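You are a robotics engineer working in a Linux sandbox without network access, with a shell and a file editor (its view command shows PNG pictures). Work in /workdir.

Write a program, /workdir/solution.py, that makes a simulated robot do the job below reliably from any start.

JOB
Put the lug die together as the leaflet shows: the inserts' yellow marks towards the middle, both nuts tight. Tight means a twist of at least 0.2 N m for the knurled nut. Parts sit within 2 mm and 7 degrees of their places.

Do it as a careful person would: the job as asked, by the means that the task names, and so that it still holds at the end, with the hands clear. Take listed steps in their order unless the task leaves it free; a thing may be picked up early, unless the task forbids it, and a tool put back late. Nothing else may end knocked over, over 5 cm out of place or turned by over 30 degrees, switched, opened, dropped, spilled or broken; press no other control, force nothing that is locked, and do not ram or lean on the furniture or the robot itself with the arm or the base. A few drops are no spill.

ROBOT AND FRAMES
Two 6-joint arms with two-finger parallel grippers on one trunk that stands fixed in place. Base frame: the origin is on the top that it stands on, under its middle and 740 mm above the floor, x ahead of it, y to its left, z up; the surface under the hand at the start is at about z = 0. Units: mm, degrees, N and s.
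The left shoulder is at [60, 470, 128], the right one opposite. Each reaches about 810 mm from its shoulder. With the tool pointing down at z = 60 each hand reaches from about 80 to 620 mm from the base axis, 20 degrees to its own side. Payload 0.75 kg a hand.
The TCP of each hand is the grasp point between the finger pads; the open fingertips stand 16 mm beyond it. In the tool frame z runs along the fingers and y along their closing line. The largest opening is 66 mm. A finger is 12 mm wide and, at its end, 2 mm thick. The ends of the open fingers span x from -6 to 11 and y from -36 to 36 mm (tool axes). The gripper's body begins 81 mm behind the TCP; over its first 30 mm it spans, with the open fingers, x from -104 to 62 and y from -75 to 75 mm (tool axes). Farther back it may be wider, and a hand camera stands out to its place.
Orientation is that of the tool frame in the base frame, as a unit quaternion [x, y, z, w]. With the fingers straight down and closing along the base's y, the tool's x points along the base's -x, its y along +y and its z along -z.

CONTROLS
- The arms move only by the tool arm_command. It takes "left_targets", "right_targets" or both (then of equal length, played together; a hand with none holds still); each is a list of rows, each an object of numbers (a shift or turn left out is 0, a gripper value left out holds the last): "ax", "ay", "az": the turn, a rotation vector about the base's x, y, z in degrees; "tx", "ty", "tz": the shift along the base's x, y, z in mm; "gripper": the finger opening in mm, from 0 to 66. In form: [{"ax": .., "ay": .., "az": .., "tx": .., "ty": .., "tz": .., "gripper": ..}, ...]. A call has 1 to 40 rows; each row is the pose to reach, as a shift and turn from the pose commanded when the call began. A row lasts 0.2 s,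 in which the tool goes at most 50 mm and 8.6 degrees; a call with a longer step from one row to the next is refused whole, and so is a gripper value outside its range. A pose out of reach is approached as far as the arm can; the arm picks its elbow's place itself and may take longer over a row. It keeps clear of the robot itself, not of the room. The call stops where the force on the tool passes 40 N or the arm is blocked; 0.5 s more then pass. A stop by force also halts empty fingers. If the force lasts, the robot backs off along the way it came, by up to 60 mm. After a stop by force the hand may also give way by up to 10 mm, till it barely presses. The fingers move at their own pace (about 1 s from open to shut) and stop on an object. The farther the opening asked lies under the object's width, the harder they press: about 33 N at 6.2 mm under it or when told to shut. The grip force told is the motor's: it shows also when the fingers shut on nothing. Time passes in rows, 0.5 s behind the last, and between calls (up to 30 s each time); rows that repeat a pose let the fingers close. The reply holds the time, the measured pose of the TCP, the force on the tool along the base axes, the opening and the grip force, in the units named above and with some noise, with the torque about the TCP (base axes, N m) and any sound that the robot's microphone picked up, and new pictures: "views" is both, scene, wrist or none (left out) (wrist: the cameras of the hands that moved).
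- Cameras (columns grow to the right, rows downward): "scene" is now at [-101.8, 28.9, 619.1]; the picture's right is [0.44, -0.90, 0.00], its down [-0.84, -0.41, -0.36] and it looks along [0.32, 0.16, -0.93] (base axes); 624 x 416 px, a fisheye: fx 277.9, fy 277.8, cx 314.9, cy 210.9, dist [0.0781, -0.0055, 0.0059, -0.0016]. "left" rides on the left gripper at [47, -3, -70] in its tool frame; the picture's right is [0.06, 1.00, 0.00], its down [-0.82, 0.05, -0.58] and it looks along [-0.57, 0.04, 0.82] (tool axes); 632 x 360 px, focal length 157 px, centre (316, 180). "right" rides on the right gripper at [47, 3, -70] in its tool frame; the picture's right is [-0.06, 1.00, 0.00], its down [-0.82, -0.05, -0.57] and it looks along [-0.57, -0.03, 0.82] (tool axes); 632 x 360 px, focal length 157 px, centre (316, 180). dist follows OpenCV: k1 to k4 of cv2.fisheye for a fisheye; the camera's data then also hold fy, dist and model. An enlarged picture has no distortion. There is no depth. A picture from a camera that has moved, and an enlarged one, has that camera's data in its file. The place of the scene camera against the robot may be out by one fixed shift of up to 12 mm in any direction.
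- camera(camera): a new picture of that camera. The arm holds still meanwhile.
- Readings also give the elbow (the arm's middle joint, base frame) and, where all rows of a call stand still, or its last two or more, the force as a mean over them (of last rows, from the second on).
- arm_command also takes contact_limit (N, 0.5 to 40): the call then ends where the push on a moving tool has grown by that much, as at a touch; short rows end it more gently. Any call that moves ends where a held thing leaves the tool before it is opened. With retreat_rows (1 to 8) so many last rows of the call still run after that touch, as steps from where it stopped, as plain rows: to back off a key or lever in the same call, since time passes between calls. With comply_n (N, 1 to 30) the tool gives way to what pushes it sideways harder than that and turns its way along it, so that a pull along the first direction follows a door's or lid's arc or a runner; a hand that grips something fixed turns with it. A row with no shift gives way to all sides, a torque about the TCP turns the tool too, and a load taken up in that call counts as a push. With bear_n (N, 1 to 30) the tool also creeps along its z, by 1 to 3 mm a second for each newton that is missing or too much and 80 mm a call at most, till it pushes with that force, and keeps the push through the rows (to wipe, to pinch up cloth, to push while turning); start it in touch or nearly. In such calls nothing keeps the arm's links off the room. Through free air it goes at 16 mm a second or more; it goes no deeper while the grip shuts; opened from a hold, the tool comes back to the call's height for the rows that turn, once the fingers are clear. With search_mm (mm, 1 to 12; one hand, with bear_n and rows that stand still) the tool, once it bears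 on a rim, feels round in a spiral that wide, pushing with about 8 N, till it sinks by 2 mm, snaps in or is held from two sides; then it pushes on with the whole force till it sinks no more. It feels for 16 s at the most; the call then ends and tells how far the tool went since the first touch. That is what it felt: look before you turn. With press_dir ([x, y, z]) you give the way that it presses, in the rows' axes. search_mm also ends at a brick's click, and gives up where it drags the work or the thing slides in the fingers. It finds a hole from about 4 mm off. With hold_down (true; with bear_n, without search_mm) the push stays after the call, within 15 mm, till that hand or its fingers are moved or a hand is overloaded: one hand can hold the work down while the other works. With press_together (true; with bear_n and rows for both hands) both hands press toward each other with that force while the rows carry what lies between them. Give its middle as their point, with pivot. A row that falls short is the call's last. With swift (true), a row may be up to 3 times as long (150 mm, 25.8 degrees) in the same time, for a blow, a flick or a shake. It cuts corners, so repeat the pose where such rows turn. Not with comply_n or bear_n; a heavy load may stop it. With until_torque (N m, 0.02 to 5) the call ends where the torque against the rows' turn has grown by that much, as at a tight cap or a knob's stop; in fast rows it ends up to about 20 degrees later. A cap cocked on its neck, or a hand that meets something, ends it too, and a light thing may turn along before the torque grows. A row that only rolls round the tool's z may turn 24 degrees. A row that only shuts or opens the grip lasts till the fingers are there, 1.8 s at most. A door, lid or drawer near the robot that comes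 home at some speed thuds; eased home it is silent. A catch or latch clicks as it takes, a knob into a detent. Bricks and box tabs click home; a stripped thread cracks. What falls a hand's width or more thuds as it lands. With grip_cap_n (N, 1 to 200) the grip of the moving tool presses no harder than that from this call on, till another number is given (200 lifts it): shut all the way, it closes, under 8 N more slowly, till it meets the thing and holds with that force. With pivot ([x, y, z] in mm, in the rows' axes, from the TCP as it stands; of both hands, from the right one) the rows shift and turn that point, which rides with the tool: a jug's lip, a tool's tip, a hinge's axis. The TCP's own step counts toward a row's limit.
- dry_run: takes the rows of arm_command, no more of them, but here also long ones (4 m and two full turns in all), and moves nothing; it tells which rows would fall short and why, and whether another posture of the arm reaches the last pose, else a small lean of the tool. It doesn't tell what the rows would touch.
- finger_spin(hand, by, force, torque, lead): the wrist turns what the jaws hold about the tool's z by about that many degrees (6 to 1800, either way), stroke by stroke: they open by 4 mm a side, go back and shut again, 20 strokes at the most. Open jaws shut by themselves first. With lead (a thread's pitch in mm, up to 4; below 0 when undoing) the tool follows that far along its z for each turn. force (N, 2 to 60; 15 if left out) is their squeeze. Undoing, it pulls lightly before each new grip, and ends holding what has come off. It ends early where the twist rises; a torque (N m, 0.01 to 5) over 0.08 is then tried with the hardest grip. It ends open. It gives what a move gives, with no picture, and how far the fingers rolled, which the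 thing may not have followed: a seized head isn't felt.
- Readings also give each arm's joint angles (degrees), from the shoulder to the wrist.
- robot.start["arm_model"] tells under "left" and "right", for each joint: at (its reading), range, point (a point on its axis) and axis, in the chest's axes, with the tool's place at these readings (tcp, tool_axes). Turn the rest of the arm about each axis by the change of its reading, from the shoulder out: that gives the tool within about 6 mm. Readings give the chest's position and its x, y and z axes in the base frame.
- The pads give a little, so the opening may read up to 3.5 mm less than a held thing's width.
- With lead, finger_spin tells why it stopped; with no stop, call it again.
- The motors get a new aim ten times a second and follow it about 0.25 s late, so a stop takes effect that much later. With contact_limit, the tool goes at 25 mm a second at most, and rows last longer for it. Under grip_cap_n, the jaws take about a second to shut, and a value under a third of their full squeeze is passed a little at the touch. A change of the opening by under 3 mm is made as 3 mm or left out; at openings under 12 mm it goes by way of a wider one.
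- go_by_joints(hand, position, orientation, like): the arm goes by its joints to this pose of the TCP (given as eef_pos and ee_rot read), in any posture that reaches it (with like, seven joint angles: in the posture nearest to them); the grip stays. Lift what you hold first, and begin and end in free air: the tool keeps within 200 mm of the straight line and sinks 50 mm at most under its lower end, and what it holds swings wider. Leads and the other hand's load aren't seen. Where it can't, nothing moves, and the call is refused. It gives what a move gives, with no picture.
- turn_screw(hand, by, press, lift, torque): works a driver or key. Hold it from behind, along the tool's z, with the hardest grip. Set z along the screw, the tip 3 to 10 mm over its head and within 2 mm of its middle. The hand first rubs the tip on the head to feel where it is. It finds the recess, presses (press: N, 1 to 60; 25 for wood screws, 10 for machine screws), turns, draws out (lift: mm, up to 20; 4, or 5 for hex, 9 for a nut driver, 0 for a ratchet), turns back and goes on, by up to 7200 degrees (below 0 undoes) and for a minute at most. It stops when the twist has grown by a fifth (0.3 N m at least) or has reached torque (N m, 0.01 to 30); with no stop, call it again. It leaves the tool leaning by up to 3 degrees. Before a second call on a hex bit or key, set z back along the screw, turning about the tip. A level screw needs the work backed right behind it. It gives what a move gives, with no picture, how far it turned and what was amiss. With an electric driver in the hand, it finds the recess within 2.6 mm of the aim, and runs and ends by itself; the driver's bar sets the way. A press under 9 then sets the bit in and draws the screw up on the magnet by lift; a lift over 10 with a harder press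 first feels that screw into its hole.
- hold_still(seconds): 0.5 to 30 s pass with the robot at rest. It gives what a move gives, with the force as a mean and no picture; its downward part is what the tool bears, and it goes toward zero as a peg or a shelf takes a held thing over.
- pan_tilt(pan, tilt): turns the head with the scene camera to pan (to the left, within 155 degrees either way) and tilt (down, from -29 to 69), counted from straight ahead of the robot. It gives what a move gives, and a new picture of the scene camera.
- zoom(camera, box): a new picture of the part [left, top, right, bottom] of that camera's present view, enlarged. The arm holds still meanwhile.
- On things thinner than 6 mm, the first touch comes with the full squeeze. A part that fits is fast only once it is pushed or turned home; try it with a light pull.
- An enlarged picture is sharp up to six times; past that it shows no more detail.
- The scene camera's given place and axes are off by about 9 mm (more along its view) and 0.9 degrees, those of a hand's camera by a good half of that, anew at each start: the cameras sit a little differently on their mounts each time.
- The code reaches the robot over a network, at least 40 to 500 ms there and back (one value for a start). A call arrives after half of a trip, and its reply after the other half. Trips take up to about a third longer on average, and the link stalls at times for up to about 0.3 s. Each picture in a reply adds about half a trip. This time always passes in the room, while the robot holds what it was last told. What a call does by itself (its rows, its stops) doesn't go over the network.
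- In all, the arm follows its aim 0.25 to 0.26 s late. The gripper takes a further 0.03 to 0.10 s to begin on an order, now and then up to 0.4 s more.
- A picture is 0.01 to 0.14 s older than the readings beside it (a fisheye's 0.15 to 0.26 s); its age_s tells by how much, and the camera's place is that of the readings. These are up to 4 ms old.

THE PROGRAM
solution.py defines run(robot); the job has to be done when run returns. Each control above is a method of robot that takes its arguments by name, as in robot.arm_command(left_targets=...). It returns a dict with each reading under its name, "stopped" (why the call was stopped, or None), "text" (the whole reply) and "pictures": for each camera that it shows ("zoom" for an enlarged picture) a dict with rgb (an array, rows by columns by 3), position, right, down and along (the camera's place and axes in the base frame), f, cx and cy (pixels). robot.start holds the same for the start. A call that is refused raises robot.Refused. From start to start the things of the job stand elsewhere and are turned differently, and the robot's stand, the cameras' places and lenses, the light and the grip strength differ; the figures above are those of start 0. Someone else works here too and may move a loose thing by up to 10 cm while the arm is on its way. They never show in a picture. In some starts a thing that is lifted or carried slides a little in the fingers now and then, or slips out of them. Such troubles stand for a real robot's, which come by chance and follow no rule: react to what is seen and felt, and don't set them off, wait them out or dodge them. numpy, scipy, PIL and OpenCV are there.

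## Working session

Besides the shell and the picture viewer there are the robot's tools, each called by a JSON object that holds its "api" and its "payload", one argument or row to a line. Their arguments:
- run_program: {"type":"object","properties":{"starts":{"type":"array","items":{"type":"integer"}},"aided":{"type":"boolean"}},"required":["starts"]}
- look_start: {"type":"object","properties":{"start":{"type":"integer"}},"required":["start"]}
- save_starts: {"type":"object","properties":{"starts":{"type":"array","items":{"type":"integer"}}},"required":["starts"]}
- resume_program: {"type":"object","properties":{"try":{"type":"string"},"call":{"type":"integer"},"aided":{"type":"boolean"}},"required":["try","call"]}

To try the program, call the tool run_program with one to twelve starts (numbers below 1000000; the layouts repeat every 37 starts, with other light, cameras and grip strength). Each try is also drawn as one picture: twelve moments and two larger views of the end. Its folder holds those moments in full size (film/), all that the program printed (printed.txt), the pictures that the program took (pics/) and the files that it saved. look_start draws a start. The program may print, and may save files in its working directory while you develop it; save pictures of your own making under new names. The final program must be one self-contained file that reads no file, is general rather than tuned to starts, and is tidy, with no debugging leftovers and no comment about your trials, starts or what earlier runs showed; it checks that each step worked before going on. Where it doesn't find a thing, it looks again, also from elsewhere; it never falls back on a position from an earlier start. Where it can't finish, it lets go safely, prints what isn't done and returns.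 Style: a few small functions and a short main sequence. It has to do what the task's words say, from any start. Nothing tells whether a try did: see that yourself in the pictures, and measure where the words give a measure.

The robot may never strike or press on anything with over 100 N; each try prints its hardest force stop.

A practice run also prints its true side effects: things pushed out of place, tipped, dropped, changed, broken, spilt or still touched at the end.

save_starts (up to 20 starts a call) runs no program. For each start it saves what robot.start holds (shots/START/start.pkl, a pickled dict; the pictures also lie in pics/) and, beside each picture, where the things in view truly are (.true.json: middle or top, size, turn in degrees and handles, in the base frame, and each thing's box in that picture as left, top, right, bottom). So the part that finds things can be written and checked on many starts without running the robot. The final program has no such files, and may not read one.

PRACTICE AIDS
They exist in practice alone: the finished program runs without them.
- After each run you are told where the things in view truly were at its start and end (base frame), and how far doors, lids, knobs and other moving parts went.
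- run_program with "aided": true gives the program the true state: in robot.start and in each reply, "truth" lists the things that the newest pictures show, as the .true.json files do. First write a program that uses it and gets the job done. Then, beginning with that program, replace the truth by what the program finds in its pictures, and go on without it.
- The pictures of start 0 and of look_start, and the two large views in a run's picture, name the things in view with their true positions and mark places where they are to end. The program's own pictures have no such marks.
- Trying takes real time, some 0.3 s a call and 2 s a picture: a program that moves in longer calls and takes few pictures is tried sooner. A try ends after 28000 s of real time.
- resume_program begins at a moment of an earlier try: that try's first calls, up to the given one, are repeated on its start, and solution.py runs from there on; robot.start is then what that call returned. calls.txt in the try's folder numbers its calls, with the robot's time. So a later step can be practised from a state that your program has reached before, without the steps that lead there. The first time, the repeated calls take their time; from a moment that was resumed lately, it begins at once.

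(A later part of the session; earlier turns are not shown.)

```bash
cd /workdir; cat src/c_vision.py
```

```text
# ---------------------------------------------------------------- fitting shapes to pictures

def camera_pose(picture):
    pose = frame(picture['position'])
    u, _, v = np.linalg.svd(np.c_[picture['right'], picture['down'], picture['along']])
    pose[:3, :3] = u @ v
    return pose


class View:
    """A pinhole picture, its camera's pose, and the (shape, pose) pairs that may block the sight."""

    def __init__(self, picture, pose, blockers=()):
        self.rgb, self.f, self.pose, self.blockers = picture['rgb'], picture['f'], pose, list(blockers)
        self.centre = np.array([picture['cx'], picture['cy']]) - .5
        self.gradients = {}

    def project(self, points):
        local = apply(inv(self.pose), points)
        return local[..., :2] / np.maximum(local[..., 2:], 1e-3) * self.f + self.centre

    def ground(self, pixel, z):
        ray = self.pose[:3, :3] @ np.r_[(pixel - self.centre) / self.f, 1]
        return self.pose[:3, 3] + ray * (z - self.pose[2, 3]) / ray[2]

    def contrast(self, pixels, normals, blur):
        """Edge strength across each normal, at a row of pixels for each."""
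        if blur not in self.gradients:
            image = cv2.GaussianBlur(np.log(self.rgb.astype('f4') + 30), (0, 0), blur)
            self.gradients[blur] = [cv2.Sobel(image, cv2.CV_32F, *d, scale=5 * blur) for d in ((1, 0), (0, 1))]
        gx, gy = (cv2.remap(g, pixels.astype('f4'), None, cv2.INTER_LINEAR) for g in self.gradients[blur])
        nx, ny = normals.T.astype('f4')[..., None, None]
        return np.maximum(norm(gx * nx + gy * ny, axis=2) - .7 * norm(gx * ny - gy * nx, axis=2), 0)

    def visible(self, shape, pose):
        """The shape's edge points that show, with their pixels and the edges' normals there."""
        eye = self.pose[:3, 3]
        edges = shape.outline(apply(inv(pose), eye))
        pixels = self.project(apply(pose, edges[:, :3]))
        keep = ((pixels > 3) & (pixels < np.array(self.rgb.shape[1::-1]) - 4)).all(1)
        for other, place in [(shape, pose), *self.blockers]:
            keep[keep] = ~other.hides(apply(inv(place) @ pose, edges[keep, :3]), apply(inv(place), eye))
        edges, pixels = edges[keep], pixels[keep]
        along = self.project(apply(pose, edges[:, :3] + .1 * edges[:, 3:])) - pixels
        return edges[:, :3], pixels, along[:, ::-1] * (1, -1) / (norm(along, axis=1, keepdims=True) + 1e-9)

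    def nearest_edges(self, pixels, normals, reach):
        """For each pixel, the offset along its normal to an edge of the picture, and a weight."""
        t = np.linspace(-reach, reach, 2 * int(min(reach * 1.5, 20)) + 1)
        g = self.contrast(pixels[:, None] + t[:, None] * normals[:, None], normals, 1.0 if reach < 7 else 1.5)
        peak = (g[:, 1:-1] >= g[:, :-2]) & (g[:, 1:-1] > g[:, 2:])
        k = np.argmax(peak * g[:, 1:-1] / (g[:, 1:-1] + 2.5) * np.exp(-1.5 * (t[1:-1] / reach) ** 2), 1)
        i = np.arange(len(k))
        a, b, c = g[i, k], g[i, k + 1], g[i, k + 2]
        offset = t[k + 1] + (t[1] - t[0]) * np.clip((a - c) / np.minimum(2 * (a - 2 * b + c), -1e-6), -.5, .5)
        return offset, peak[i, k] * np.clip((b - .4) / 2, 0, 1)

    def sweep(self, shape, pose, reach, yaws=(0,)):
        """Slides the shape in its plane by up to reach mm; gives the pose that meets most edges."""
        scale = self.f / apply(inv(self.pose), pose[:3, 3])[2]
        blur = max(1.5, round(reach * scale / 16))
        steps = np.arange(-reach, reach + .01, blur / scale)
        slides = np.array([(x, y, 0) for x, y in product(steps, steps) if np.hypot(x, y) <= reach])
        best, found = -1, pose
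        for guess in (pose @ at(yaw=yaw) for yaw in yaws):
            points, _, normals = self.visible(shape, guess)
            if len(points) < 5:
                continue
            thin = slice(None, None, max(1, len(points) // 150))
            g = self.contrast(self.project(apply(guess, points[thin, None] + slides)), normals[thin], blur)
            score = (g / (g + 2.5)).mean(0) * (1 - .15 * (norm(slides, axis=1) / reach) ** 2)
            if score.max() > best:
                best, found = score.max(), guess @ at(*slides[score.argmax()])
        return found

    def fit(self, shape, prior, sigma, reach=0, yaws=(0,)):
        """The shape's pose near a prior (sigma: its doubt in the shape's axes), and the share of edges met."""
        pose = self.sweep(shape, prior, reach, yaws) if reach else prior
        belief = np.diag(1 / np.square(sigma))
        grain = max(1, self.f / norm(pose[:3, 3] - self.pose[:3, 3]) / 4.5)
        for span in np.array([12, 8, 6, 4, 3, 3]) * grain:
            points, pixels, normals = self.visible(shape, pose)
            if len(points) < 5:
                return prior, 0.0
            offset, weight = self.nearest_edges(pixels, normals, span)
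            slope = np.stack([((self.project(apply(pose @ twist(d * .01), points)) - pixels) * normals).sum(1) * 100
                              for d in np.eye(6)], 1)
            pull, step = belief @ untwist(inv(pose) @ prior), np.zeros(6)
            for scale in (span / 2, span / 3, span / 4, span / 4):
                w = weight / (1 + ((offset - slope @ step) / max(scale, .8 * grain)) ** 2) / max(2.5, span / 2 / grain) ** 2
                step = np.linalg.solve(slope.T @ (slope * w[:, None]) + belief, slope.T @ (w * offset) + pull)
            pose = pose @ twist(step)
        return pose, np.mean(weight * (np.abs(offset - slope @ step) < 1.5 * grain))

    def find(self, shape, prior, sigma, reach, enough):
        """Fits from guesses scattered round the prior until enough of the edges are met."""
        scatter, best = np.random.default_rng(0), (prior, 0.0)
        for attempt in range(12):
            guess = prior @ twist(scatter.normal(size=6) * sigma * .5 * (attempt > 0))
            pose, _ = self.fit(shape, guess, sigma, reach, np.linspace(-.6, .6, 3) * sigma[5])
            best = max(best, self.fit(shape, pose, sigma, 3), key=lambda fit: fit[1])
            if best[1] > enough:
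                break
        return best


# ---------------------------------------------------------------- mapping the table with the head camera

MAP_SCALE, MAP_FAR, MAP_NEAR, MAP_SIDE = 1.5, 660, -120, 500
ON_MAT = (20, 20, .05, .02, .02, 10)


def fisheye_pixel(picture, point):
    local = apply(inv(camera_pose(picture)), point)
    angle = np.arctan2(norm(local[:2]), local[2])
    angle *= 1 + sum(k * angle ** (2 * i + 2) for i, k in enumerate(picture['dist']))
    return np.array([picture['cx'], picture['cy']]) + picture['f'] * angle * local[:2] / norm(local[:2])


def photograph_table(robot, pan):
    """Enlarged pictures of the head camera, joined into one that looks straight down."""
    whole = robot.pan_tilt(pan=pan, tilt=64)['pictures']['scene']
    tiles, size = [], np.array(whole['rgb'].shape[1::-1])
    for x, y in product((20, 230, 480), (-340, -110, 110, 350)):
        u, v = np.clip(fisheye_pixel(whole, (x, y, 0)), 53, size - 53).astype(int).tolist()
        tiles.append(robot.zoom(camera='scene', box=[u - 53, v - 53, u + 53, v + 53])['pictures']['zoom'])
    return join_tiles(tiles)


def join_tiles(tiles):
    x, y, z = tiles[0]['position']
    rgb = np.zeros((int((MAP_FAR - MAP_NEAR) * MAP_SCALE), int(2 * MAP_SIDE * MAP_SCALE), 3), 'u1')
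    view = View(dict(rgb=rgb, f=z * MAP_SCALE, cx=(MAP_SIDE - y) * MAP_SCALE, cy=(MAP_FAR - x) * MAP_SCALE),
                at(x, y, z, 90) @ DOWN)
    square = corners(0, 300, 300, 250)
    for tile in tiles:
        source = View(tile, camera_pose(tile))
        warp = cv2.getPerspectiveTransform(source.project(square).astype('f4'), view.project(square).astype('f4'))
        cv2.warpPerspective(tile['rgb'], warp, rgb.shape[1::-1], rgb, cv2.INTER_LINEAR, cv2.BORDER_TRANSPARENT)
    return view


def warmth_of(view):
    """Log of red over blue, counted from the mat's."""
    logs = np.log(cv2.GaussianBlur(view.rgb.astype('f4'), (0, 0), 1) + 8)
    warmth = logs[..., 0] - logs[..., 2]
    return (warmth - np.median(warmth[::8, ::8])) * view.rgb.any(2)


def blank(warmth, view, shape, pose, margin=2):
    hull = cv2.convexHull(view.project(apply(pose, shape.points())).astype('i4'))
    cv2.fillConvexPoly(warmth, hull, 0)
    cv2.polylines(warmth, [hull], True, 0, int(2 * margin * MAP_SCALE))


def find_leaflet(view, warmth):
    """The pose of the leaflet's foot: the near side of the one patch that is wider than any part."""
    wide = cv2.morphologyEx((warmth > .3).astype('u1'), cv2.MORPH_OPEN, np.ones((160, 160), 'u1'))
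    wide[view.project((200, 0, 0))[1].astype(int):] = 0
    hull = cv2.approxPolyDP(cv2.convexHull(cv2.findNonZero(wide)), 8, True)[:, 0] if wide.any() else []
    points = [view.ground(pixel, 0) for pixel in hull]
    sides = [sorted((points[i - 1], b), key=lambda p: p[1]) for i, b in enumerate(points) if norm(points[i - 1] - b) > 300]
    if not sides:
        raise Trouble('the leaflet is not in sight')
    a, b = min(sides, key=lambda side: side[0][0] + side[1][0])
    guess = at(*(a + b) / 2, np.degrees(np.arctan2(a[0] - b[0], b[1] - a[1])))
    return level(view.fit(LEAFLET_RIM, guess, (20, 60, .05, .02, .02, 5), 70, range(-4, 5, 2))[0])


def likely_places(view, warmth, kind):
    """Poses, best first, at which a patch of the kind's size and colour shows."""
    length, width, z = kind.face
    shrink = int(np.clip(width / 8, 1, 4))
    scale = view.f / (view.pose[2, 3] - z) / shrink
    patch = cv2.resize(((warmth > kind.tone[0]) & (warmth < kind.tone[1])).astype('f4'), None,
                       fx=1 / shrink, fy=1 / shrink, interpolation=cv2.INTER_AREA)
    half = int((np.hypot(length, width) / 2 + 6 + length / 25) * scale)
    v, u = np.mgrid[-half:half + 1, -half:half + 1] / scale
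    yaws = [0] if kind.turns is ROUND else range(0, 180, 6)
    scores = []
    for a in np.radians(yaws):
        out = np.hypot(u, v) - width / 2 if kind.turns is ROUND else np.maximum(
            np.abs(v * np.cos(a) + u * np.sin(a)) - length / 2, np.abs(u * np.cos(a) - v * np.sin(a)) - width / 2)
        inside, around = out < 0, np.abs(out - 3.5 - length / 25) < 2
        scores.append(cv2.filter2D(patch, -1, (inside / inside.sum() - around / around.sum()).astype('f4')))
    best, which = np.max(scores, 0), np.argmax(scores, 0)
    for _ in range(kind.count + 4):
        _, score, _, (u, v) = cv2.minMaxLoc(best)
        if score < .5:
            return
        yield at(*view.ground((np.array([u, v]) + .5) * shrink - .5, z)[:2], 0, yaws[which[v, u]]), score
        cv2.circle(best, (u, v), int(max(width, 14) * .8 * scale), 0, -1)


def find_parts(view, warmth, name, count):
    """Up to count parts of this kind; what is found is blanked out of the warmth picture."""
    kind, fits, found = KINDS[name], [], []
    yaws = (0,) if kind.turns is ROUND else (-4, -2, 0, 2, 4)
    for guess, score in likely_places(view, warmth, kind):
        for flip in (0, 180) if kind.turns is ONE_WAY else (0,):
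            pose, met = view.fit(kind.shape, guess @ at(yaw=flip), ON_MAT, 3 + kind.face[0] / 10, yaws)
            fits.append((score + met, met, level(pose)))
    fits.sort(key=lambda fit: -fit[0])
    for total, met, pose in fits:
        apart = all(norm(pose[:3, 3] - thing.pose[:3, 3]) > max(kind.face[1], 10) for thing in found)
        if total > 1.42 and met > .55 and apart and len(found) < count:
            found.append(Thing(name, pose))
            blank(warmth, view, found[-1].shape, pose)
    return found


def head_camera_error(view, things):
    """The correction that puts the large parts flat on the mat and the pole's foot at the origin."""
    large = [thing for thing in things if thing.kind.large]
    spots = np.array([view.fit(thing.kind.shape, thing.pose, (20, 20, 20, 1, 1, 5))[0][:3, 3] for thing in large])
    rows = np.r_[np.c_[spots[:, :2], np.ones(len(spots))], np.diag([80, 80, .1])]
    slope_x, slope_y, height = np.linalg.lstsq(rows, np.r_[spots[:, 2], 0, 0, 0], rcond=None)[0]
    flatten = frame((0, 0, -height), np.degrees([-slope_y, slope_x, 0]))
    foot, met = view.fit(POLE_FOOT, inv(flatten), ON_MAT, 30)
    return frame(-apply(flatten, foot[:3, 3]) * (1, 1, 0) * (met > .4)) @ flatten


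def follow_die(view, warmth, die):
    """Finds the partly built die again, near where it was."""
    fits = []
    for reach, yaws in ((4, (0,)), (110, range(-24, 25, 4))):
        pose, _ = view.fit(die.shape, die.pose, ON_MAT, reach, yaws)
        fits.append(view.fit(die.shape, pose, ON_MAT, 8, (-2, 0, 2)))
    pose, met = max(fits, key=lambda fit: fit[1])
    if met < .33:
        raise Trouble('the die is not in sight')
    die.place = level(pose)
    blank(warmth, view, die.shape, die.pose)
    return die


def read_table(view, wanted, die=None):
    """The leaflet's pose and the things on the mat; wanted tells how many of each kind to look for."""
    warmth = warmth_of(view)
    leaflet = find_leaflet(view, warmth)
    wall = cv2.morphologyEx((warmth > .3).astype('u1'), cv2.MORPH_OPEN, np.ones((1, 400), 'u1'))
    warmth[wall > 0] = 0
    blank(warmth, view, LEAFLET, leaflet, 6)
    for shape in ROBOT:
        blank(warmth, view, shape, at(), 4)
    things = [follow_die(view, warmth, die)] if die else []
    for name, count in wanted.items():
        things += find_parts(view, warmth, name, count) if count > 0 else []
    return leaflet, things
```

```bash
cd /workdir; cat src/d_arm.py
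```

```text
# ---------------------------------------------------------------- an arm

JOINTS = [0, 1, 3, 4, 5, 6]
PLAY = np.array([.09, .85, .33, .06, .14, .08])   # how far a joint's aim must lead before the joint slides
SAG = np.array([0, -1.5, -.38, 0, 0, 0])          # aim less reading, at rest
ERROR_DOUBT = np.array([3] * 6 + [4] * 3 + [.6] * 3 + [8, 8, .5])
ROW = ('tx', 'ty', 'tz', 'ax', 'ay', 'az')
CRUISE = 115                                      # height that clears everything on the mat
EASY, STRAINED = 13.5, 14.1                       # N m on the shoulder; beyond them it can't lift


class Arm:
    """Kinematics with fitted errors (joint offsets, camera mount, foot), and moves that allow for friction."""

    def __init__(self, robot, side):
        self.robot, self.side, self.sign = robot, side, 1 if side == 'left' else -1
        model, chest = robot.start['arm_model'][side], np.array(robot.start['chest position'])
        self.zero, self.limits, self.axes = (np.array(model[key])[JOINTS] for key in ('at', 'range', 'axis'))
        self.axes /= norm(self.axes, axis=1, keepdims=True)
        self.pivots = np.array(model['point'])[JOINTS] + chest
        self.home = frame(model['tcp'] + chest, Rotation.from_matrix(np.array(model['tool_axes']).T).as_rotvec(degrees=True))
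        self.error, self.load, self.q = np.zeros(15), None, self.zero
        self.keep_out = apply(level(frame(self.pivots[0])), KEEP_OUT.points())
        self.read(robot.start)
        self.mount = inv(self.links(self.q)[-1]) @ camera_pose(robot.start['pictures'][side])

    def links(self, q):
        """The motion of each link from the model's posture, and last the tool's pose as it is read."""
        out = [np.eye(4)]
        for axis, pivot, angle in zip(self.axes, self.pivots, q - self.zero):
            turn = frame(turn=axis * angle)
            turn[:3, 3] = pivot - turn[:3, :3] @ pivot
            out.append(out[-1] @ turn)
        return out[1:] + [out[-1] @ self.home]

    def solve(self, pose, q):
        for _ in range(25):
            *links, tool = self.links(q)
            axes = np.array([link[:3, :3] @ axis for link, axis in zip(links, self.axes)])
            levers = tool[:3, 3] - [apply(link, pivot) for link, pivot in zip(links, self.pivots)]
            step = np.linalg.solve(np.r_[np.radians(np.cross(axes, levers)).T, axes.T], between(tool, pose))
            q = q + step * min(1, 25 / (np.abs(step).max() + 1e-9))
            if np.abs(step).max() < .02:
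                return q
        raise Trouble('a pose is out of reach')

    def tool(self, q=None, error=None):
        """The true pose of the tool at these joint readings."""
        q, error = self.q if q is None else q, self.error if error is None else error
        return frame(error[12:]) @ self.links(q + error[:6])[-1]

    def eye(self, q, error=None):
        error = self.error if error is None else error
        return self.tool(q, error) @ self.mount @ twist(error[6:12])

    def stretch(self, pose):
        """From the shoulder to the wrist."""
        return apply(pose, (0, 0, -200)) - self.error[12:] - self.pivots[1]

    def joints(self, pose, near=None):
        """The readings at which the tool truly has this pose."""
        if near is None:
            x, y, _ = self.stretch(pose)
            bearing, yaw = np.degrees(np.arctan2([y, -pose[0, 1]], [x, pose[1, 1]]))
            near = np.array([-self.sign * bearing, 15, 80, 0, 85, self.sign * ((yaw - bearing + 180) % 360 - 180)])
        return self.solve(frame(-self.error[12:]) @ pose, near + self.error[:6]) - self.error[:6]

    def elbow_room(self, q):
        """How much farther the back of the upper arm may lean towards the left wall."""
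        bearing, lean = np.radians(q[:2] * (-self.sign, 1))
        return LEFT_WALL - 36 - self.pivots[1, 1] - 300 * np.sin(lean) * np.sin(bearing)

    def foot_room(self, q):
        """How far the open hand is from where the robot may refuse to take it, near the arm's own foot."""
        return OPEN_HAND.distance(apply(inv(self.links(q)[-1]), self.keep_out))

    def strain(self, q, mass):
        """The torque that the arm's weight and a load put on the shoulder."""
        *links, tool = self.links(q + self.error[:6])
        elbow, wrist, hand = (np.array([apply(links[1], self.pivots[2]), *apply(tool, [(0, 0, -200), (PAD, 0, 11)])])
                              - self.pivots[1])[:, :2]
        return .00981 * (.95 * elbow + 1.3 * wrist + (.45 + mass) * hand) @ wrist / norm(wrist)

    def slack(self, pose):
        """By how much the pose is within reach, the joints' ranges and the arm's own limits; negative if it is not."""
        spare = 601 - norm(self.stretch(pose))
        if spare < 0:
            return spare
        try:
            q = self.joints(pose)
        except Trouble:
            return -1
        return min(spare, (q - self.limits[:, 0]).min() - 7, (self.limits[:, 1] - q).min() - 7, q[4] - 15,
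                   self.elbow_room(q), self.foot_room(q) + 7)

    def body(self, gap=None):
        """The hand with what it holds, in the tool frame."""
        hand = PALM + fingers(self.gap if gap is None else gap)
        return hand + self.load[0].kind.shape.moved(self.load[1]) if self.load else hand

    @property
    def mass(self):
        return self.load[0].kind.mass if self.load else 0

    def read(self, reply):
        turn = Rotation.from_quat(reply[self.side + '_ee_rot']).as_rotvec(degrees=True)
        self.q = self.solve(frame(reply[self.side + '_eef_pos'], turn), np.array(reply[self.side + '_joint angles'])[JOINTS])
        self.gap, self.aim = reply[self.side + '_finger_gap'], self.q + SAG
        self.torque, self.upthrust = abs(reply[self.side + '_torque'][2]), reply[self.side + '_wrist_force'][2]

    def grips(self, part, grasp=DOWN):
        return abs(self.gap + .8 - part.kind.span(grasp)) < 2.7

    def send(self, aims, touching=False, **row):
        """Plays joint aims. A touching move keeps its shortfall as a push; a free one counts it as sag."""
        while aims:
            start = self.links(self.aim)[-1]
            steps = [between(start, self.links(aim)[-1]) for aim in aims[:40]]
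            count = next((k for k, step in enumerate(steps) if norm(step[3:]) > 110), len(steps))
            rows = [dict(zip(ROW, step.tolist()), **row) for step in steps[:count]]
            reply = self.robot.arm_command(**{self.side + '_targets': rows})
            self.read(reply)
            if reply['stopped']:
                self.aim = self.q
                raise Trouble(f"the {self.side} arm was stopped: {reply['stopped']}")
            if touching or aims[count:]:
                self.aim = aims[count - 1]
            aims = aims[count:]

    def follow(self, path, touching=False, **row):
        """Moves through joint postures, leading each joint by its play and relaxing it at the end."""
        aims, last = [self.aim], self.q
        for q in path:
            aim = q + SAG + PLAY * np.clip((q - last) / .05, -1, 1)
            change = between(self.links(aims[-1])[-1], self.links(aim)[-1])
            swing = max(norm(change[:3]) / 36, norm(change[3:]) / 7, np.abs(aim - aims[-1]).max() / 7.5,
                        np.abs(aim - aims[-1])[:3].max() / (2.2 if self.load else 3.5))
            aims += list(np.linspace(aims[-1], aim, int(swing) + 2)[1:])
            last = q
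        self.send(aims[1:] + [aims[-1], last + SAG], touching, **row)

    def straight(self, start, end, q):
        change = between(start, end)
        path = [q]
        for share in np.linspace(0, 1, int(norm(change[:3]) / 15) + 2)[1:]:
            path.append(self.joints(shifted(start, change * share), path[-1]))
        return path[1:]

    def move(self, goal, touching=False, **row):
        self.follow(self.straight(self.tool(), goal, self.q), touching, **row)

    def nudge(self, *steps):
        """Shifts and turns the aim a little, with no allowance for friction."""
        start = self.tool(self.aim)
        self.send([self.joints(shifted(start, np.r_[step, 0, 0, 0][:6]), self.aim) for step in (*steps, steps[-1])], True)

    def miss(self, goal):
        """Where the load, or the fingertips, are against the goal."""
        point = self.load[1][:3, 3] if self.load else (PAD, 0, TIP)
        return apply(self.tool(), point) - apply(goal, point)

    def pressing(self, usual=0):
        """How much harder the hand bears down than in a free descent, whose usual reading may be given."""
        return self.upthrust - np.clip(usual, *np.array([4, 7]) - 9.81 * self.mass)

    def sink(self, goal, floor=0, gates=(0,)):
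        """Steers down to floor mm over the goal, slowly through the gates, or until held up; gives the height."""
        asked, trail, touches = 0, [], 0
        while True:
            *off, height = self.miss(goal)
            trail.append((asked, height, self.upthrust))
            stall = asked - min(then for then, was, _ in trail if was - height < 1)
            pressing = self.pressing(np.median(trail, 0)[2]) if asked else 0
            touches = touches + 1 if pressing > 4.5 else 0
            if height < floor + .5 or touches > 1 or pressing > 10 or stall > 13:
                return height
            over = next((height - gate for gate in gates if height - gate > -2), 99)
            step = min(max(1, min(over / 2.2, height - floor)), 8 if height > gates[0] else 4)
            if touches or 0 < over < 4 and norm(off) > .65:
                step = .4
            turn = between(self.tool(), goal)[3:]
            aside = -.55 * beyond(np.array(off), .5 * (over == 99))
            self.nudge(np.r_[aside, -step, .5 * beyond(turn[:2], .8), .5 * beyond(turn[2:], .2)])
            asked += step

    def slide(self, goal, way, floor):
        """Leads the resting load along this way, pressing lightly, until it drops to floor or has passed the goal."""
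        ease = max(0, self.pressing() - 4) / 2.2
        for _ in range(9):
            *off, height = self.miss(goal)
            if height < floor or off @ way > 1.2:
                return
            self.nudge(np.r_[1.5 * way - .5 * (off - off @ way * way), ease])
            ease = 0

    def rub(self, radius):
        """Leads the load to and fro in a rosette, pressing lightly, so that it drops into its holes."""
        phase = np.linspace(0, np.pi, 37)[1:]
        swing, ease = radius * np.sin(8 * phase), max(0, self.pressing()) / 2.2
        self.nudge(*np.c_[swing * np.cos(phase), swing * np.sin(phase), ease + 0 * phase,
                          0 * phase, 0 * phase, np.sin(5 * phase)])

    def grip(self, gap):
        aim = self.aim
        self.send([aim] * 3, True, gripper=float(gap))

    def roll(self, end, pace=23, **limit):
        """Turns the last joint alone to this angle; tells whether the turn was stopped."""
        turn = self.links(self.aim)[5][:3, :3] @ self.axes[5] * (end - self.q[5])
        shares = np.linspace(0, 1, int(norm(turn) / pace) + 2)[1:]
        rows = [dict(zip(ROW[3:], (turn * share).tolist())) for share in [*shares, 1]]
        aim, reply = self.aim, self.robot.arm_command(**{self.side + '_targets': rows}, **limit)
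        self.read(reply)
        if not reply['stopped']:
            self.aim[:5] = aim[:5]
        return reply['stopped']

    def drawn_in(self, pose, reach, strain=np.inf):
        """The pose, shifted towards or away from the shoulder as far as reach, strain and the wall demand."""
        x, y, z = self.stretch(pose)
        outward = np.array([x, y, 0]) / np.hypot(x, y)
        pose = frame(outward * min(0, np.sqrt(reach ** 2 - z ** 2) - np.hypot(x, y))) @ pose
        while self.strain(self.joints(pose), self.mass) > strain:
            pose = frame(outward * -5) @ pose
        while self.elbow_room(self.joints(pose)) < 0:
            pose = frame(outward * 5) @ pose
        return pose

    def lift(self, height):
        self.move(self.drawn_in(raised(self.tool(), height), 600))

    def aloft(self, pose):
        lowest = apply(pose, self.load[1][:3, 3] if self.load else (0, 0, TIP))[2]
        return self.drawn_in(raised(pose, max(0, CRUISE - lowest)), 555 if self.load else 585, EASY)

    def heave(self):
        """Lifts a load that is too far out for the shoulder: by the elbow first, then tucked in under the wrist."""
        start, path, bend, tuck = self.tool(), [self.q], 0, 0
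        while path[-1][4] < 112:
            if bend < 30 and norm(self.stretch(self.tool(path[-1]))) < 592:
                bend += 3
            elif bend and self.strain(path[-1], self.mass) > STRAINED:
                tuck += 4
            else:
                break
            up = self.tool(self.q - (0, 0, bend, 0, 0, 0))
            wrist = apply(up, (0, 0, -200))
            path.append(self.joints(frame(wrist, between(up, start)[3:] * (1 + tuck / bend)) @ frame(-wrist) @ up, path[-1]))
        self.follow(path[1:] + [path[-1] - (0, 7, 0, 0, 0, 0), self.joints(self.aloft(start))])

    def travel(self, goal, fixtures, **row):
        """Up, across and down to the goal; across by way of an open place if the fixtures are in the way."""
        self.move(self.aloft(self.tool()))
        start, end = self.q, self.joints(self.aloft(goal))
        hub = self.joints(at(260, 220 * self.sign, 170) @ DOWN)[:5]

        def path(*stops):
            postures = np.vstack([np.linspace(a, b, 9)[1:] for a, b in zip([start, *stops], stops)])
            return [self.joints(self.aloft(self.tool(q)), q) for q in postures]

        def room(postures):
            return min(8, *(self.body(66).distance(apply(inv(self.tool(q)), fixtures)) for q in postures))

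        route = path(end)
        if room(route) < 8:
            route = max(route, path(np.r_[hub, start[5]], np.r_[hub, end[5]], end), key=room)
        self.follow(route, **row)
        self.move(goal)

    def sight(self, q):
        """What the camera would show at these readings, with the hand and its load in the way."""
        blockers = [(fingers(self.gap, .6), self.tool(q))]
        if self.load:
            blockers.append((self.load[0].kind.shape, self.tool(q) @ self.load[1]))
        return View(self.robot.start['pictures'][self.side], self.eye(q), blockers)

    def look(self, points, margin):
        """A picture enlarged to the points and a margin in mm round them."""
        sight = self.sight(self.q)
        pixels = sight.project(points)
        size = np.array(sight.rgb.shape[1::-1])
        pad = margin * sight.f / np.median(apply(inv(sight.pose), points)[:, 2])
        low, high = np.clip(pixels.min(0) - pad, 0, size), np.clip(pixels.max(0) + pad, 0, size)
        half = size / 2 * np.clip(((high - low) / size).max(), 1 / 6, 1)
        middle = np.clip((low + high) / 2, half, size - half)
        box = np.r_[middle - half, middle + half].round().astype(int).tolist()
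        picture = self.robot.zoom(camera=self.side, box=box)['pictures']['zoom']
        return View(picture, sight.pose, sight.blockers)

    def misfit(self, error, sightings, pose):
        """How far the error model is from explaining (readings, pose in the camera) of one thing."""
        offs = [untwist(inv(pose) @ self.eye(q, error) @ seen) / (.25, .25, .35, .15, .15, .1) for q, seen in sightings]
        return np.r_[np.ravel(offs), error / ERROR_DOUBT]

    def learn(self, sightings, pose):
        self.error = least_squares(self.misfit, self.error, args=(sightings, pose), loss='soft_l1', f_scale=2).x

    def insight(self, q):
        """What a sighting from this posture tells about the errors, as an information matrix."""
        sightings = [(q, frame((0, 0, 190)))]
        pose = self.eye(q) @ sightings[0][1]
        slope = np.array([self.misfit(self.error + d * .01, sightings, pose)[:6] * 100 for d in np.eye(15)])
        return slope @ slope.T
```

```bash
cd /workdir; sed -n 1,300p src/e_job.py
```

```text
# ---------------------------------------------------------------- the job

STUD_TIP, STUD_SHOULDER = 86, 65
THREAD_START, NUT_SEATED = 75, 67   # heights of a nut's underside
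PITCH, TIGHT = 1.25, .22            # mm a turn; N m beyond the wrist's friction


@dataclass
class Seat:
    name: str
    place: np.ndarray     # in the base's frame
    ledges: tuple         # heights of the part's underside at which it can catch on the die, highest first
    rubs: tuple = ()      # how widely it may be rubbed about where it catches
    guide: 'Seat' = None  # the seat of the part that has the hole for it
    drop: float = 0       # from how far over its place it is let go; nought: when it rests
    aside: float = 0      # how far short of its place, along its x, it comes down to be slid in
    part: Thing = None

    @property
    def gates(self):
        return np.array(self.ledges) - self.place[2, 3]

    @property
    def home(self):
        """The height over its place under which the part counts as in."""
        return min(self.gates[0] - 3.5, self.drop + 4.5) if self.drop else 3.5


def leaflet_steps():
    wide, studs = (4, 6, 8), (STUD_TIP, STUD_SHOULDER)
    ejector = Seat('ejector plate', at(z=BASE_TOP), (51,), wide)
    runner = Seat('runner block', at(z=51 + POCKET), (65,), drop=2)
    inserts = [Seat('insert', at(yaw=yaw) @ at(-26.5, 0, 51 + POCKET), (71,), (2, 3, 3), aside=5) for yaw in HALF_TURN]
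    return [*[Seat('rail', at(63 * s, 0, BASE_TOP), studs, wide) for s in BOTH], ejector,
            *[Seat('ejector pin', at(x, y, 20), (27,), guide=ejector, drop=2) for x, y in PIN_PLACES],
            *[Seat('spring', at(40.5 * s, 0, 27), (51,), drop=16) for s in BOTH],
            Seat('holder plate', at(z=51), studs, wide), runner, *inserts,
            Seat('sprue cone', at(z=64), (74,), guide=runner, drop=2),
            *[Seat('core pin', insert.place @ at(0, 4.4, 4), (71,), guide=insert, drop=2) for insert in inserts],
            *[Seat('washer', at(63 * s, 0, 65), (STUD_TIP,), drop=11) for s in BOTH],
            *[Seat('nut', at(63 * s, 0, THREAD_START), (STUD_TIP,), wide) for s in BOTH]]


LOOSE = (10, 10, 1.2, .3, .3, 5)
AWKWARD = 20   # the cost beyond which a pose is no good for fine work


class Cell:
    """The robot and what it knows of the table."""

    def __init__(self, robot):
        self.robot, self.arms = robot, [Arm(robot, side) for side in ('left', 'right')]
        self.things, self.setbacks, self.head_error, self.out = [], [], None, list(self.arms)
        self.standing = [shape.points() for shape in ROBOT]

    @property
    def fixtures(self):
        return np.vstack(self.standing)

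    @property
    def laden(self):
        return [arm for arm in self.arms if arm.load]

    def named(self, name):
        stock = [guest for thing in self.things if thing.name in STOCK for guest in thing.guests]
        return [thing for thing in self.things + stock if thing.name == name]

    @property
    def base(self):
        for thing in self.named('die base'):
            return thing
        raise Trouble('the die base is not in sight')

    def obstacles(self, near, but=None):
        points = [apply(part.pose, part.kind.shape.points()) for thing in self.things
                  for part in [thing, *thing.guests] if part is not but]
        points = np.vstack([self.fixtures, *points])
        return points[norm(points[:, :2] - near[:2, 3], axis=1) < 260]

    def shyness(self, pose):
        """A cost for trying again what has gone wrong before."""
        return sum(max(0, 10 - norm(between(pose, setback)) / 4) for setback in self.setbacks)

    def park(self, keep=None):
        for arm in self.out:
            if arm is not keep:
                arm.travel(at(330, 450 * arm.sign, 260) @ DOWN, self.fixtures)
        self.out = [keep] if keep else []

    def look_round(self):
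        """The leaflet and the things on the mat; the head turns for another look while any are missing."""
        die = next((thing for thing in self.named('die base') if thing.guests), None)
        taken = [part.name for part in ([die, *die.guests] if die else []) + [arm.load[0] for arm in self.laden]]
        wanted, maps = {name: kind.count - taken.count(name) for name, kind in KINDS.items() if kind.face}, []
        for pan in (0, 12, -12):
            with suppress(Trouble):
                view = photograph_table(self.robot, pan)
                if self.head_error is None:
                    self.head_error = head_camera_error(view, read_table(view, wanted)[1])
                view.pose = self.head_error @ view.pose
                maps.append(read_table(view, wanted, die))
                if len(maps[-1][1]) == sum(wanted.values()) + bool(die):
                    break
        if not maps:
            raise Trouble('the leaflet or the die is not in sight')
        return max(maps, key=lambda found: len(found[1]))

    def survey(self):
        self.park()
        leaflet, things = self.look_round()
        for k, thing in enumerate(things):
            for known in self.named(thing.name) if thing.name in STOCK else ():
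                turned_round = known.place[:2, 0] @ thing.place[:2, 0] < 0
                known.place, things[k] = thing.place @ at(yaw=180 * turned_round), known
        self.things = things
        self.standing = [shape.points() for shape in ROBOT + [
            LEAFLET.moved(leaflet), WALL.moved(at(leaflet[0, 3] + BEHIND_LEAFLET)), WALL.moved(at(300, LEFT_WALL, 0, 90))]]

    def vantages(self, arm, point, distance):
        """Poses of the empty hand from which its camera sees the point."""
        points = self.obstacles(at(*point))
        poses = [at(*point, yaw) @ frame(turn=lean) @ DOWN @ frame((5, 0, -distance))
                 for yaw in range(0, 360, 30) for lean in ((0, 0, 0), (28, 0, 0), (-28, 0, 0), (0, 28, 0), (0, -28, 0))]
        return [pose for pose in poses if min(arm.slack(pose), arm.slack(raised(pose, 30))) > 10
                and arm.body(66).distance(apply(inv(pose), points)) > 22]

    def calibrate(self, arm):
        """Fits the arm's errors to views of one large part from well spread postures."""
        self.park(arm)
        options = [(thing, self.vantages(arm, thing.pose[:3, 3] + (0, 0, 30), 125)) for thing in self.things if thing.kind.large]
        thing, poses = max(options, key=lambda option: min(len(option[1]), 16) - self.shyness(option[0].pose) / 2)
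        points = self.obstacles(thing.pose)
        insights = [arm.insight(arm.joints(pose)) for pose in poses]
        known, sightings, misses = np.diag(1 / ERROR_DOUBT ** 2), [], 0
        while len(sightings) < 8 and misses < 4 and poses:
            first = not sightings
            k = np.argmax([arm.body(66).distance(apply(inv(pose), points)) - 100 * pose[2, 2] for pose in poses] if first
                          else [np.linalg.slogdet(known + insight)[1] for insight in insights])
            arm.travel(raised(poses.pop(k), 30 * first), self.fixtures, gripper=66)
            insight, reach = insights.pop(k), (45, 35, 25)[min(2, len(sightings))]
            view = arm.look(apply(thing.pose, thing.shape.points()), reach * .5)
            pose, met = view.find(thing.shape, thing.pose, (15, 15, 15, 4, 4, 6), reach, .8)
            misses = 0 if met > .65 else misses + 1
            if not misses:
                known += insight
                sightings.append((arm.q, inv(view.pose) @ pose))
                arm.learn(sightings, thing.pose)
        if len(sightings) < 8 or np.median(np.abs(arm.misfit(arm.error, sightings, thing.pose))) > 1.8:
            arm.error = np.zeros(15)
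            self.setbacks.append(thing.pose)
            raise Trouble(f'the {arm.side} arm cannot be calibrated')

    # ------------------------------------------------------------ choosing how to take hold

    def best_turn(self, arm, part, pose, grasp, points, mass):
        """The cost and pose of the best of the part's equal turns for handling it there."""
        body, options = PALM + fingers(part.kind.opening(grasp)), [(np.inf, pose)]
        for turn in part.kind.turns:
            tool = pose @ at(yaw=turn) @ grasp
            slack = min(arm.slack(tool), arm.slack(raised(tool, part.kind.hover)))
            if slack > 0:
                above = points[points[:, 2] > apply(tool, (PAD, 0, TIP))[2] - 1]
                room, q = body.distance(apply(inv(tool), above)), arm.joints(tool)
                if room > .3:
                    stretch, strain = max(0, norm(arm.stretch(raised(tool, 40))) - 520), max(0, arm.strain(q, mass) - EASY)
                    cost = (14 / min(room, 12) + 20 / min(slack + 2, 30) + stretch ** 2 / 250 + 25 * strain ** 2
                            + 5 * max(0, 4 - arm.foot_room(q)) + abs(q[5]) / 300 + self.shyness(tool))
                    options.append((cost, pose @ at(yaw=turn)))
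        return min(options, key=lambda option: option[0])

    def plan(self, part, pose, crosswise=False):
        """The best (cost, arm, grasp, part's turned pose) for moving the part to pose."""
        here, there = self.obstacles(part.pose, part), self.obstacles(pose, part)
        best = (np.inf, None, None, None)
        for (lean, grasp), arm in product(part.kind.grasps(crosswise), self.arms):
            if abs(lean) / 5 + 3 < best[0]:
                cost, source = self.best_turn(arm, part, part.pose, grasp, here, part.kind.mass / 2)
                more = self.best_turn(arm, part, pose, grasp, there, part.kind.mass)[0] if cost < best[0] else np.inf
                if more < AWKWARD and cost + more + abs(lean) / 5 < best[0]:
                    best = cost + more + abs(lean) / 5, arm, grasp, source
        return best

    def free_spots(self, part, onward=None):
        """Poses for the part on the mat between the arms, from which it can be brought to onward."""
        taken = np.zeros((1200, 1200), 'u1')
        for points in [apply(thing.pose, thing.shape.points()) for thing in self.things if thing is not part] + self.standing:
            hull = cv2.convexHull((points[:, :2] + 600).astype('i4'))
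            cv2.polylines(cv2.fillConvexPoly(taken, hull, 1), [hull], True, 1, 24)
        outline = part.kind.shape.points()
        places = sorted(product(range(70, 400, 15), range(-240, 241, 15)), key=lambda xy: np.hypot(xy[0] - 60, abs(xy[1]) + 470))
        for (x, y), yaw in product(places, (0,) if part.kind.turns is ROUND else (0, 90, 30, 120, 60, 150)):
            spot = at(x, y, 0, yaw)
            columns, rows, _ = (apply(spot, outline) + 600).astype(int).T
            if not taken[rows, columns].any() and (onward is None or self.plan(Thing(part.name, spot), onward)[1]):
                yield spot

    # ------------------------------------------------------------ looking

    def locate(self, arm, thing, near=None, enough=.55):
        """Looks at a thing on the mat (near: only round this point); gives its pose and the view."""
        points = apply(thing.pose, thing.shape.points())
        if near is not None:
            shown = apply(thing.pose, arm.sight(arm.q).visible(thing.shape, thing.pose)[0])
            order = np.argsort(norm(shown - near, axis=1))
            points = shown[order[:max(250, len(order) // 2)]] if len(shown) else points
        fits = []
        for reach, yaws, least in ((5, (0,), enough), (25, range(-9, 10, 3), enough - .13)):
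            view = arm.look(points, reach + 2)
            fits.append((*view.fit(thing.shape, thing.pose, LOOSE, reach, yaws), view))
            pose, met, view = max(fits, key=lambda fit: fit[1])
            if met > least:
                thing.place = level(pose)
                return pose, view
        raise Trouble(f'the {thing.name} is not where it was')

    def locate_guest(self, view, host_pose, part, sigma):
        """Refines where a part sits in its host, in a view of the host."""
        others = sum((g.kind.shape.moved(g.place) for g in part.host.guests if g is not part), part.host.kind.shape)
        blockers, view.blockers = view.blockers, view.blockers + [(others, host_pose)]
        pose, met = view.fit(part.kind.shape, host_pose @ part.place, sigma, 2.5)
        view.blockers = blockers
        return inv(host_pose) @ pose, met

    def check_hold(self, arm):
        """Looks at how the part lies in the fingers, allowing for it to have slid or swung."""
        part, held = arm.load
        if not arm.grips(part, held):
            raise Trouble(f'the {part.name} has slipped out')
        tool, pads = arm.tool(), at(PAD, 0, TIP - 4)
        view = arm.look(apply(tool @ held, part.kind.shape.points()), 6)
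        view.blockers = [(fingers(part.kind.width + 1.5, .4), tool)]
        fits = []
        for slide, swing in product((0, 2, 4, 6, 9, -2, -4), (0, 4, -4, 9, -9)):
            guess = tool @ pads @ frame(turn=(0, swing, 0)) @ inv(pads) @ held @ at(z=-slide)
            sigma = (1, .7, 1, .3, 2, .4) if slide or swing else (1, .7, .4, .3, 1, .4)
            pose, met = view.fit(part.kind.shape, guess, sigma)
            aside = norm(untwist(inv(guess) @ pose)[:2])
            fits.append((met - .08 * bool(slide or swing) - .008 * (abs(slide) + abs(swing)) - .03 * aside ** 2, pose))
        arm.load = part, inv(tool) @ max(fits, key=lambda fit: fit[0])[1]

    # ------------------------------------------------------------ handling

    def sight_grasp(self, arm, part):
        """The pose of a part that is to be picked up, from a close look."""
        if not part.host:
            return self.locate(arm, part, enough=.7)[0]
        pose, view = self.locate(arm, part.host, part.pose[:3, 3], .68)
        place, met = self.locate_guest(view, pose, part, (.4, .4, .2, .4, .4, 1))
        if met < .4:
            raise Trouble(f'the {part.name} is not in the {part.host.name}')
        return pose @ place

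    def pick(self, arm, part, grasp, source):
        """Takes the part up, unless a close look shows that this grasp is out of reach."""
        self.park(arm)
        self.setbacks.append(source @ grasp)
        kind, turn = part.kind, inv(part.pose) @ source
        arm.travel(raised(source @ grasp, kind.hover), self.fixtures, gripper=kind.opening(grasp))
        pose = self.sight_grasp(arm, part)
        goal = pose @ turn @ grasp
        if arm.slack(goal) < -3:
            return
        arm.move(raised(goal, kind.hover - 6))
        if arm.sink(goal) > 4:
            raise Trouble(f'the fingers do not get round the {part.name}')
        arm.grip(0)
        if not arm.grips(part, grasp):
            raise Trouble(f'the {part.name} was not gripped')
        self.setbacks.clear()
        x, _, z = apply(inv(arm.tool()), pose[:3, 3])
        lean = untwist(inv(arm.tool()) @ goal)[4]
        held = frame(turn=(0, lean, 0)) @ inv(grasp)
        held[:3, 3] = x, 0, z
        (part.host.guests if part.host else self.things).remove(part)
        arm.load = part, held
        if arm.strain(arm.q, arm.mass) > STRAINED:
            return arm.heave()
        arm.lift(kind.hover)

    def viewpoint(self, arm, goal, seat):
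        """A tool pose over the die from which enough of it shows past the held part."""
        base, points = self.base, self.obstacles(goal)
        poses = [raised(goal, seat.gates[0] + 14)]
        high = raised(poses[0], STUD_TIP - seat.ledges[0])
        poses += [frame(goal[:3, :2] @ shift * (1, 1, 0)) @ high
                  for shift in ((-35, 0), (0, 60), (0, -60), (-70, 0), (0, 90), (0, -90))]
        poses = poses[:1] + [pose for pose in poses[1:]
                             if arm.slack(pose) > 0 and arm.strain(arm.joints(pose), arm.mass) < STRAINED
                             and arm.body().distance(apply(inv(pose), points)) > 6]
        counts = [len(arm.sight(arm.joints(pose)).visible(base.shape, base.pose)[0]) for pose in poses]
        return next(pose for pose, count in zip(poses, counts) if count >= min(250, .8 * max(counts)))

    def aim_at(self, arm, seat, turn):
        """Looks at the held part and the die; gives the pose that the part has in its seat."""
        arm.travel(self.viewpoint(arm, self.base.pose @ seat.place @ turn @ inv(arm.load[1]), seat), self.fixtures)
        self.check_hold(arm)
        pose, view = self.locate(arm, self.base, apply(self.base.pose, seat.place[:3, 3]))
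        place = seat.place
        if seat.guide:
            guide = seat.guide.part
```

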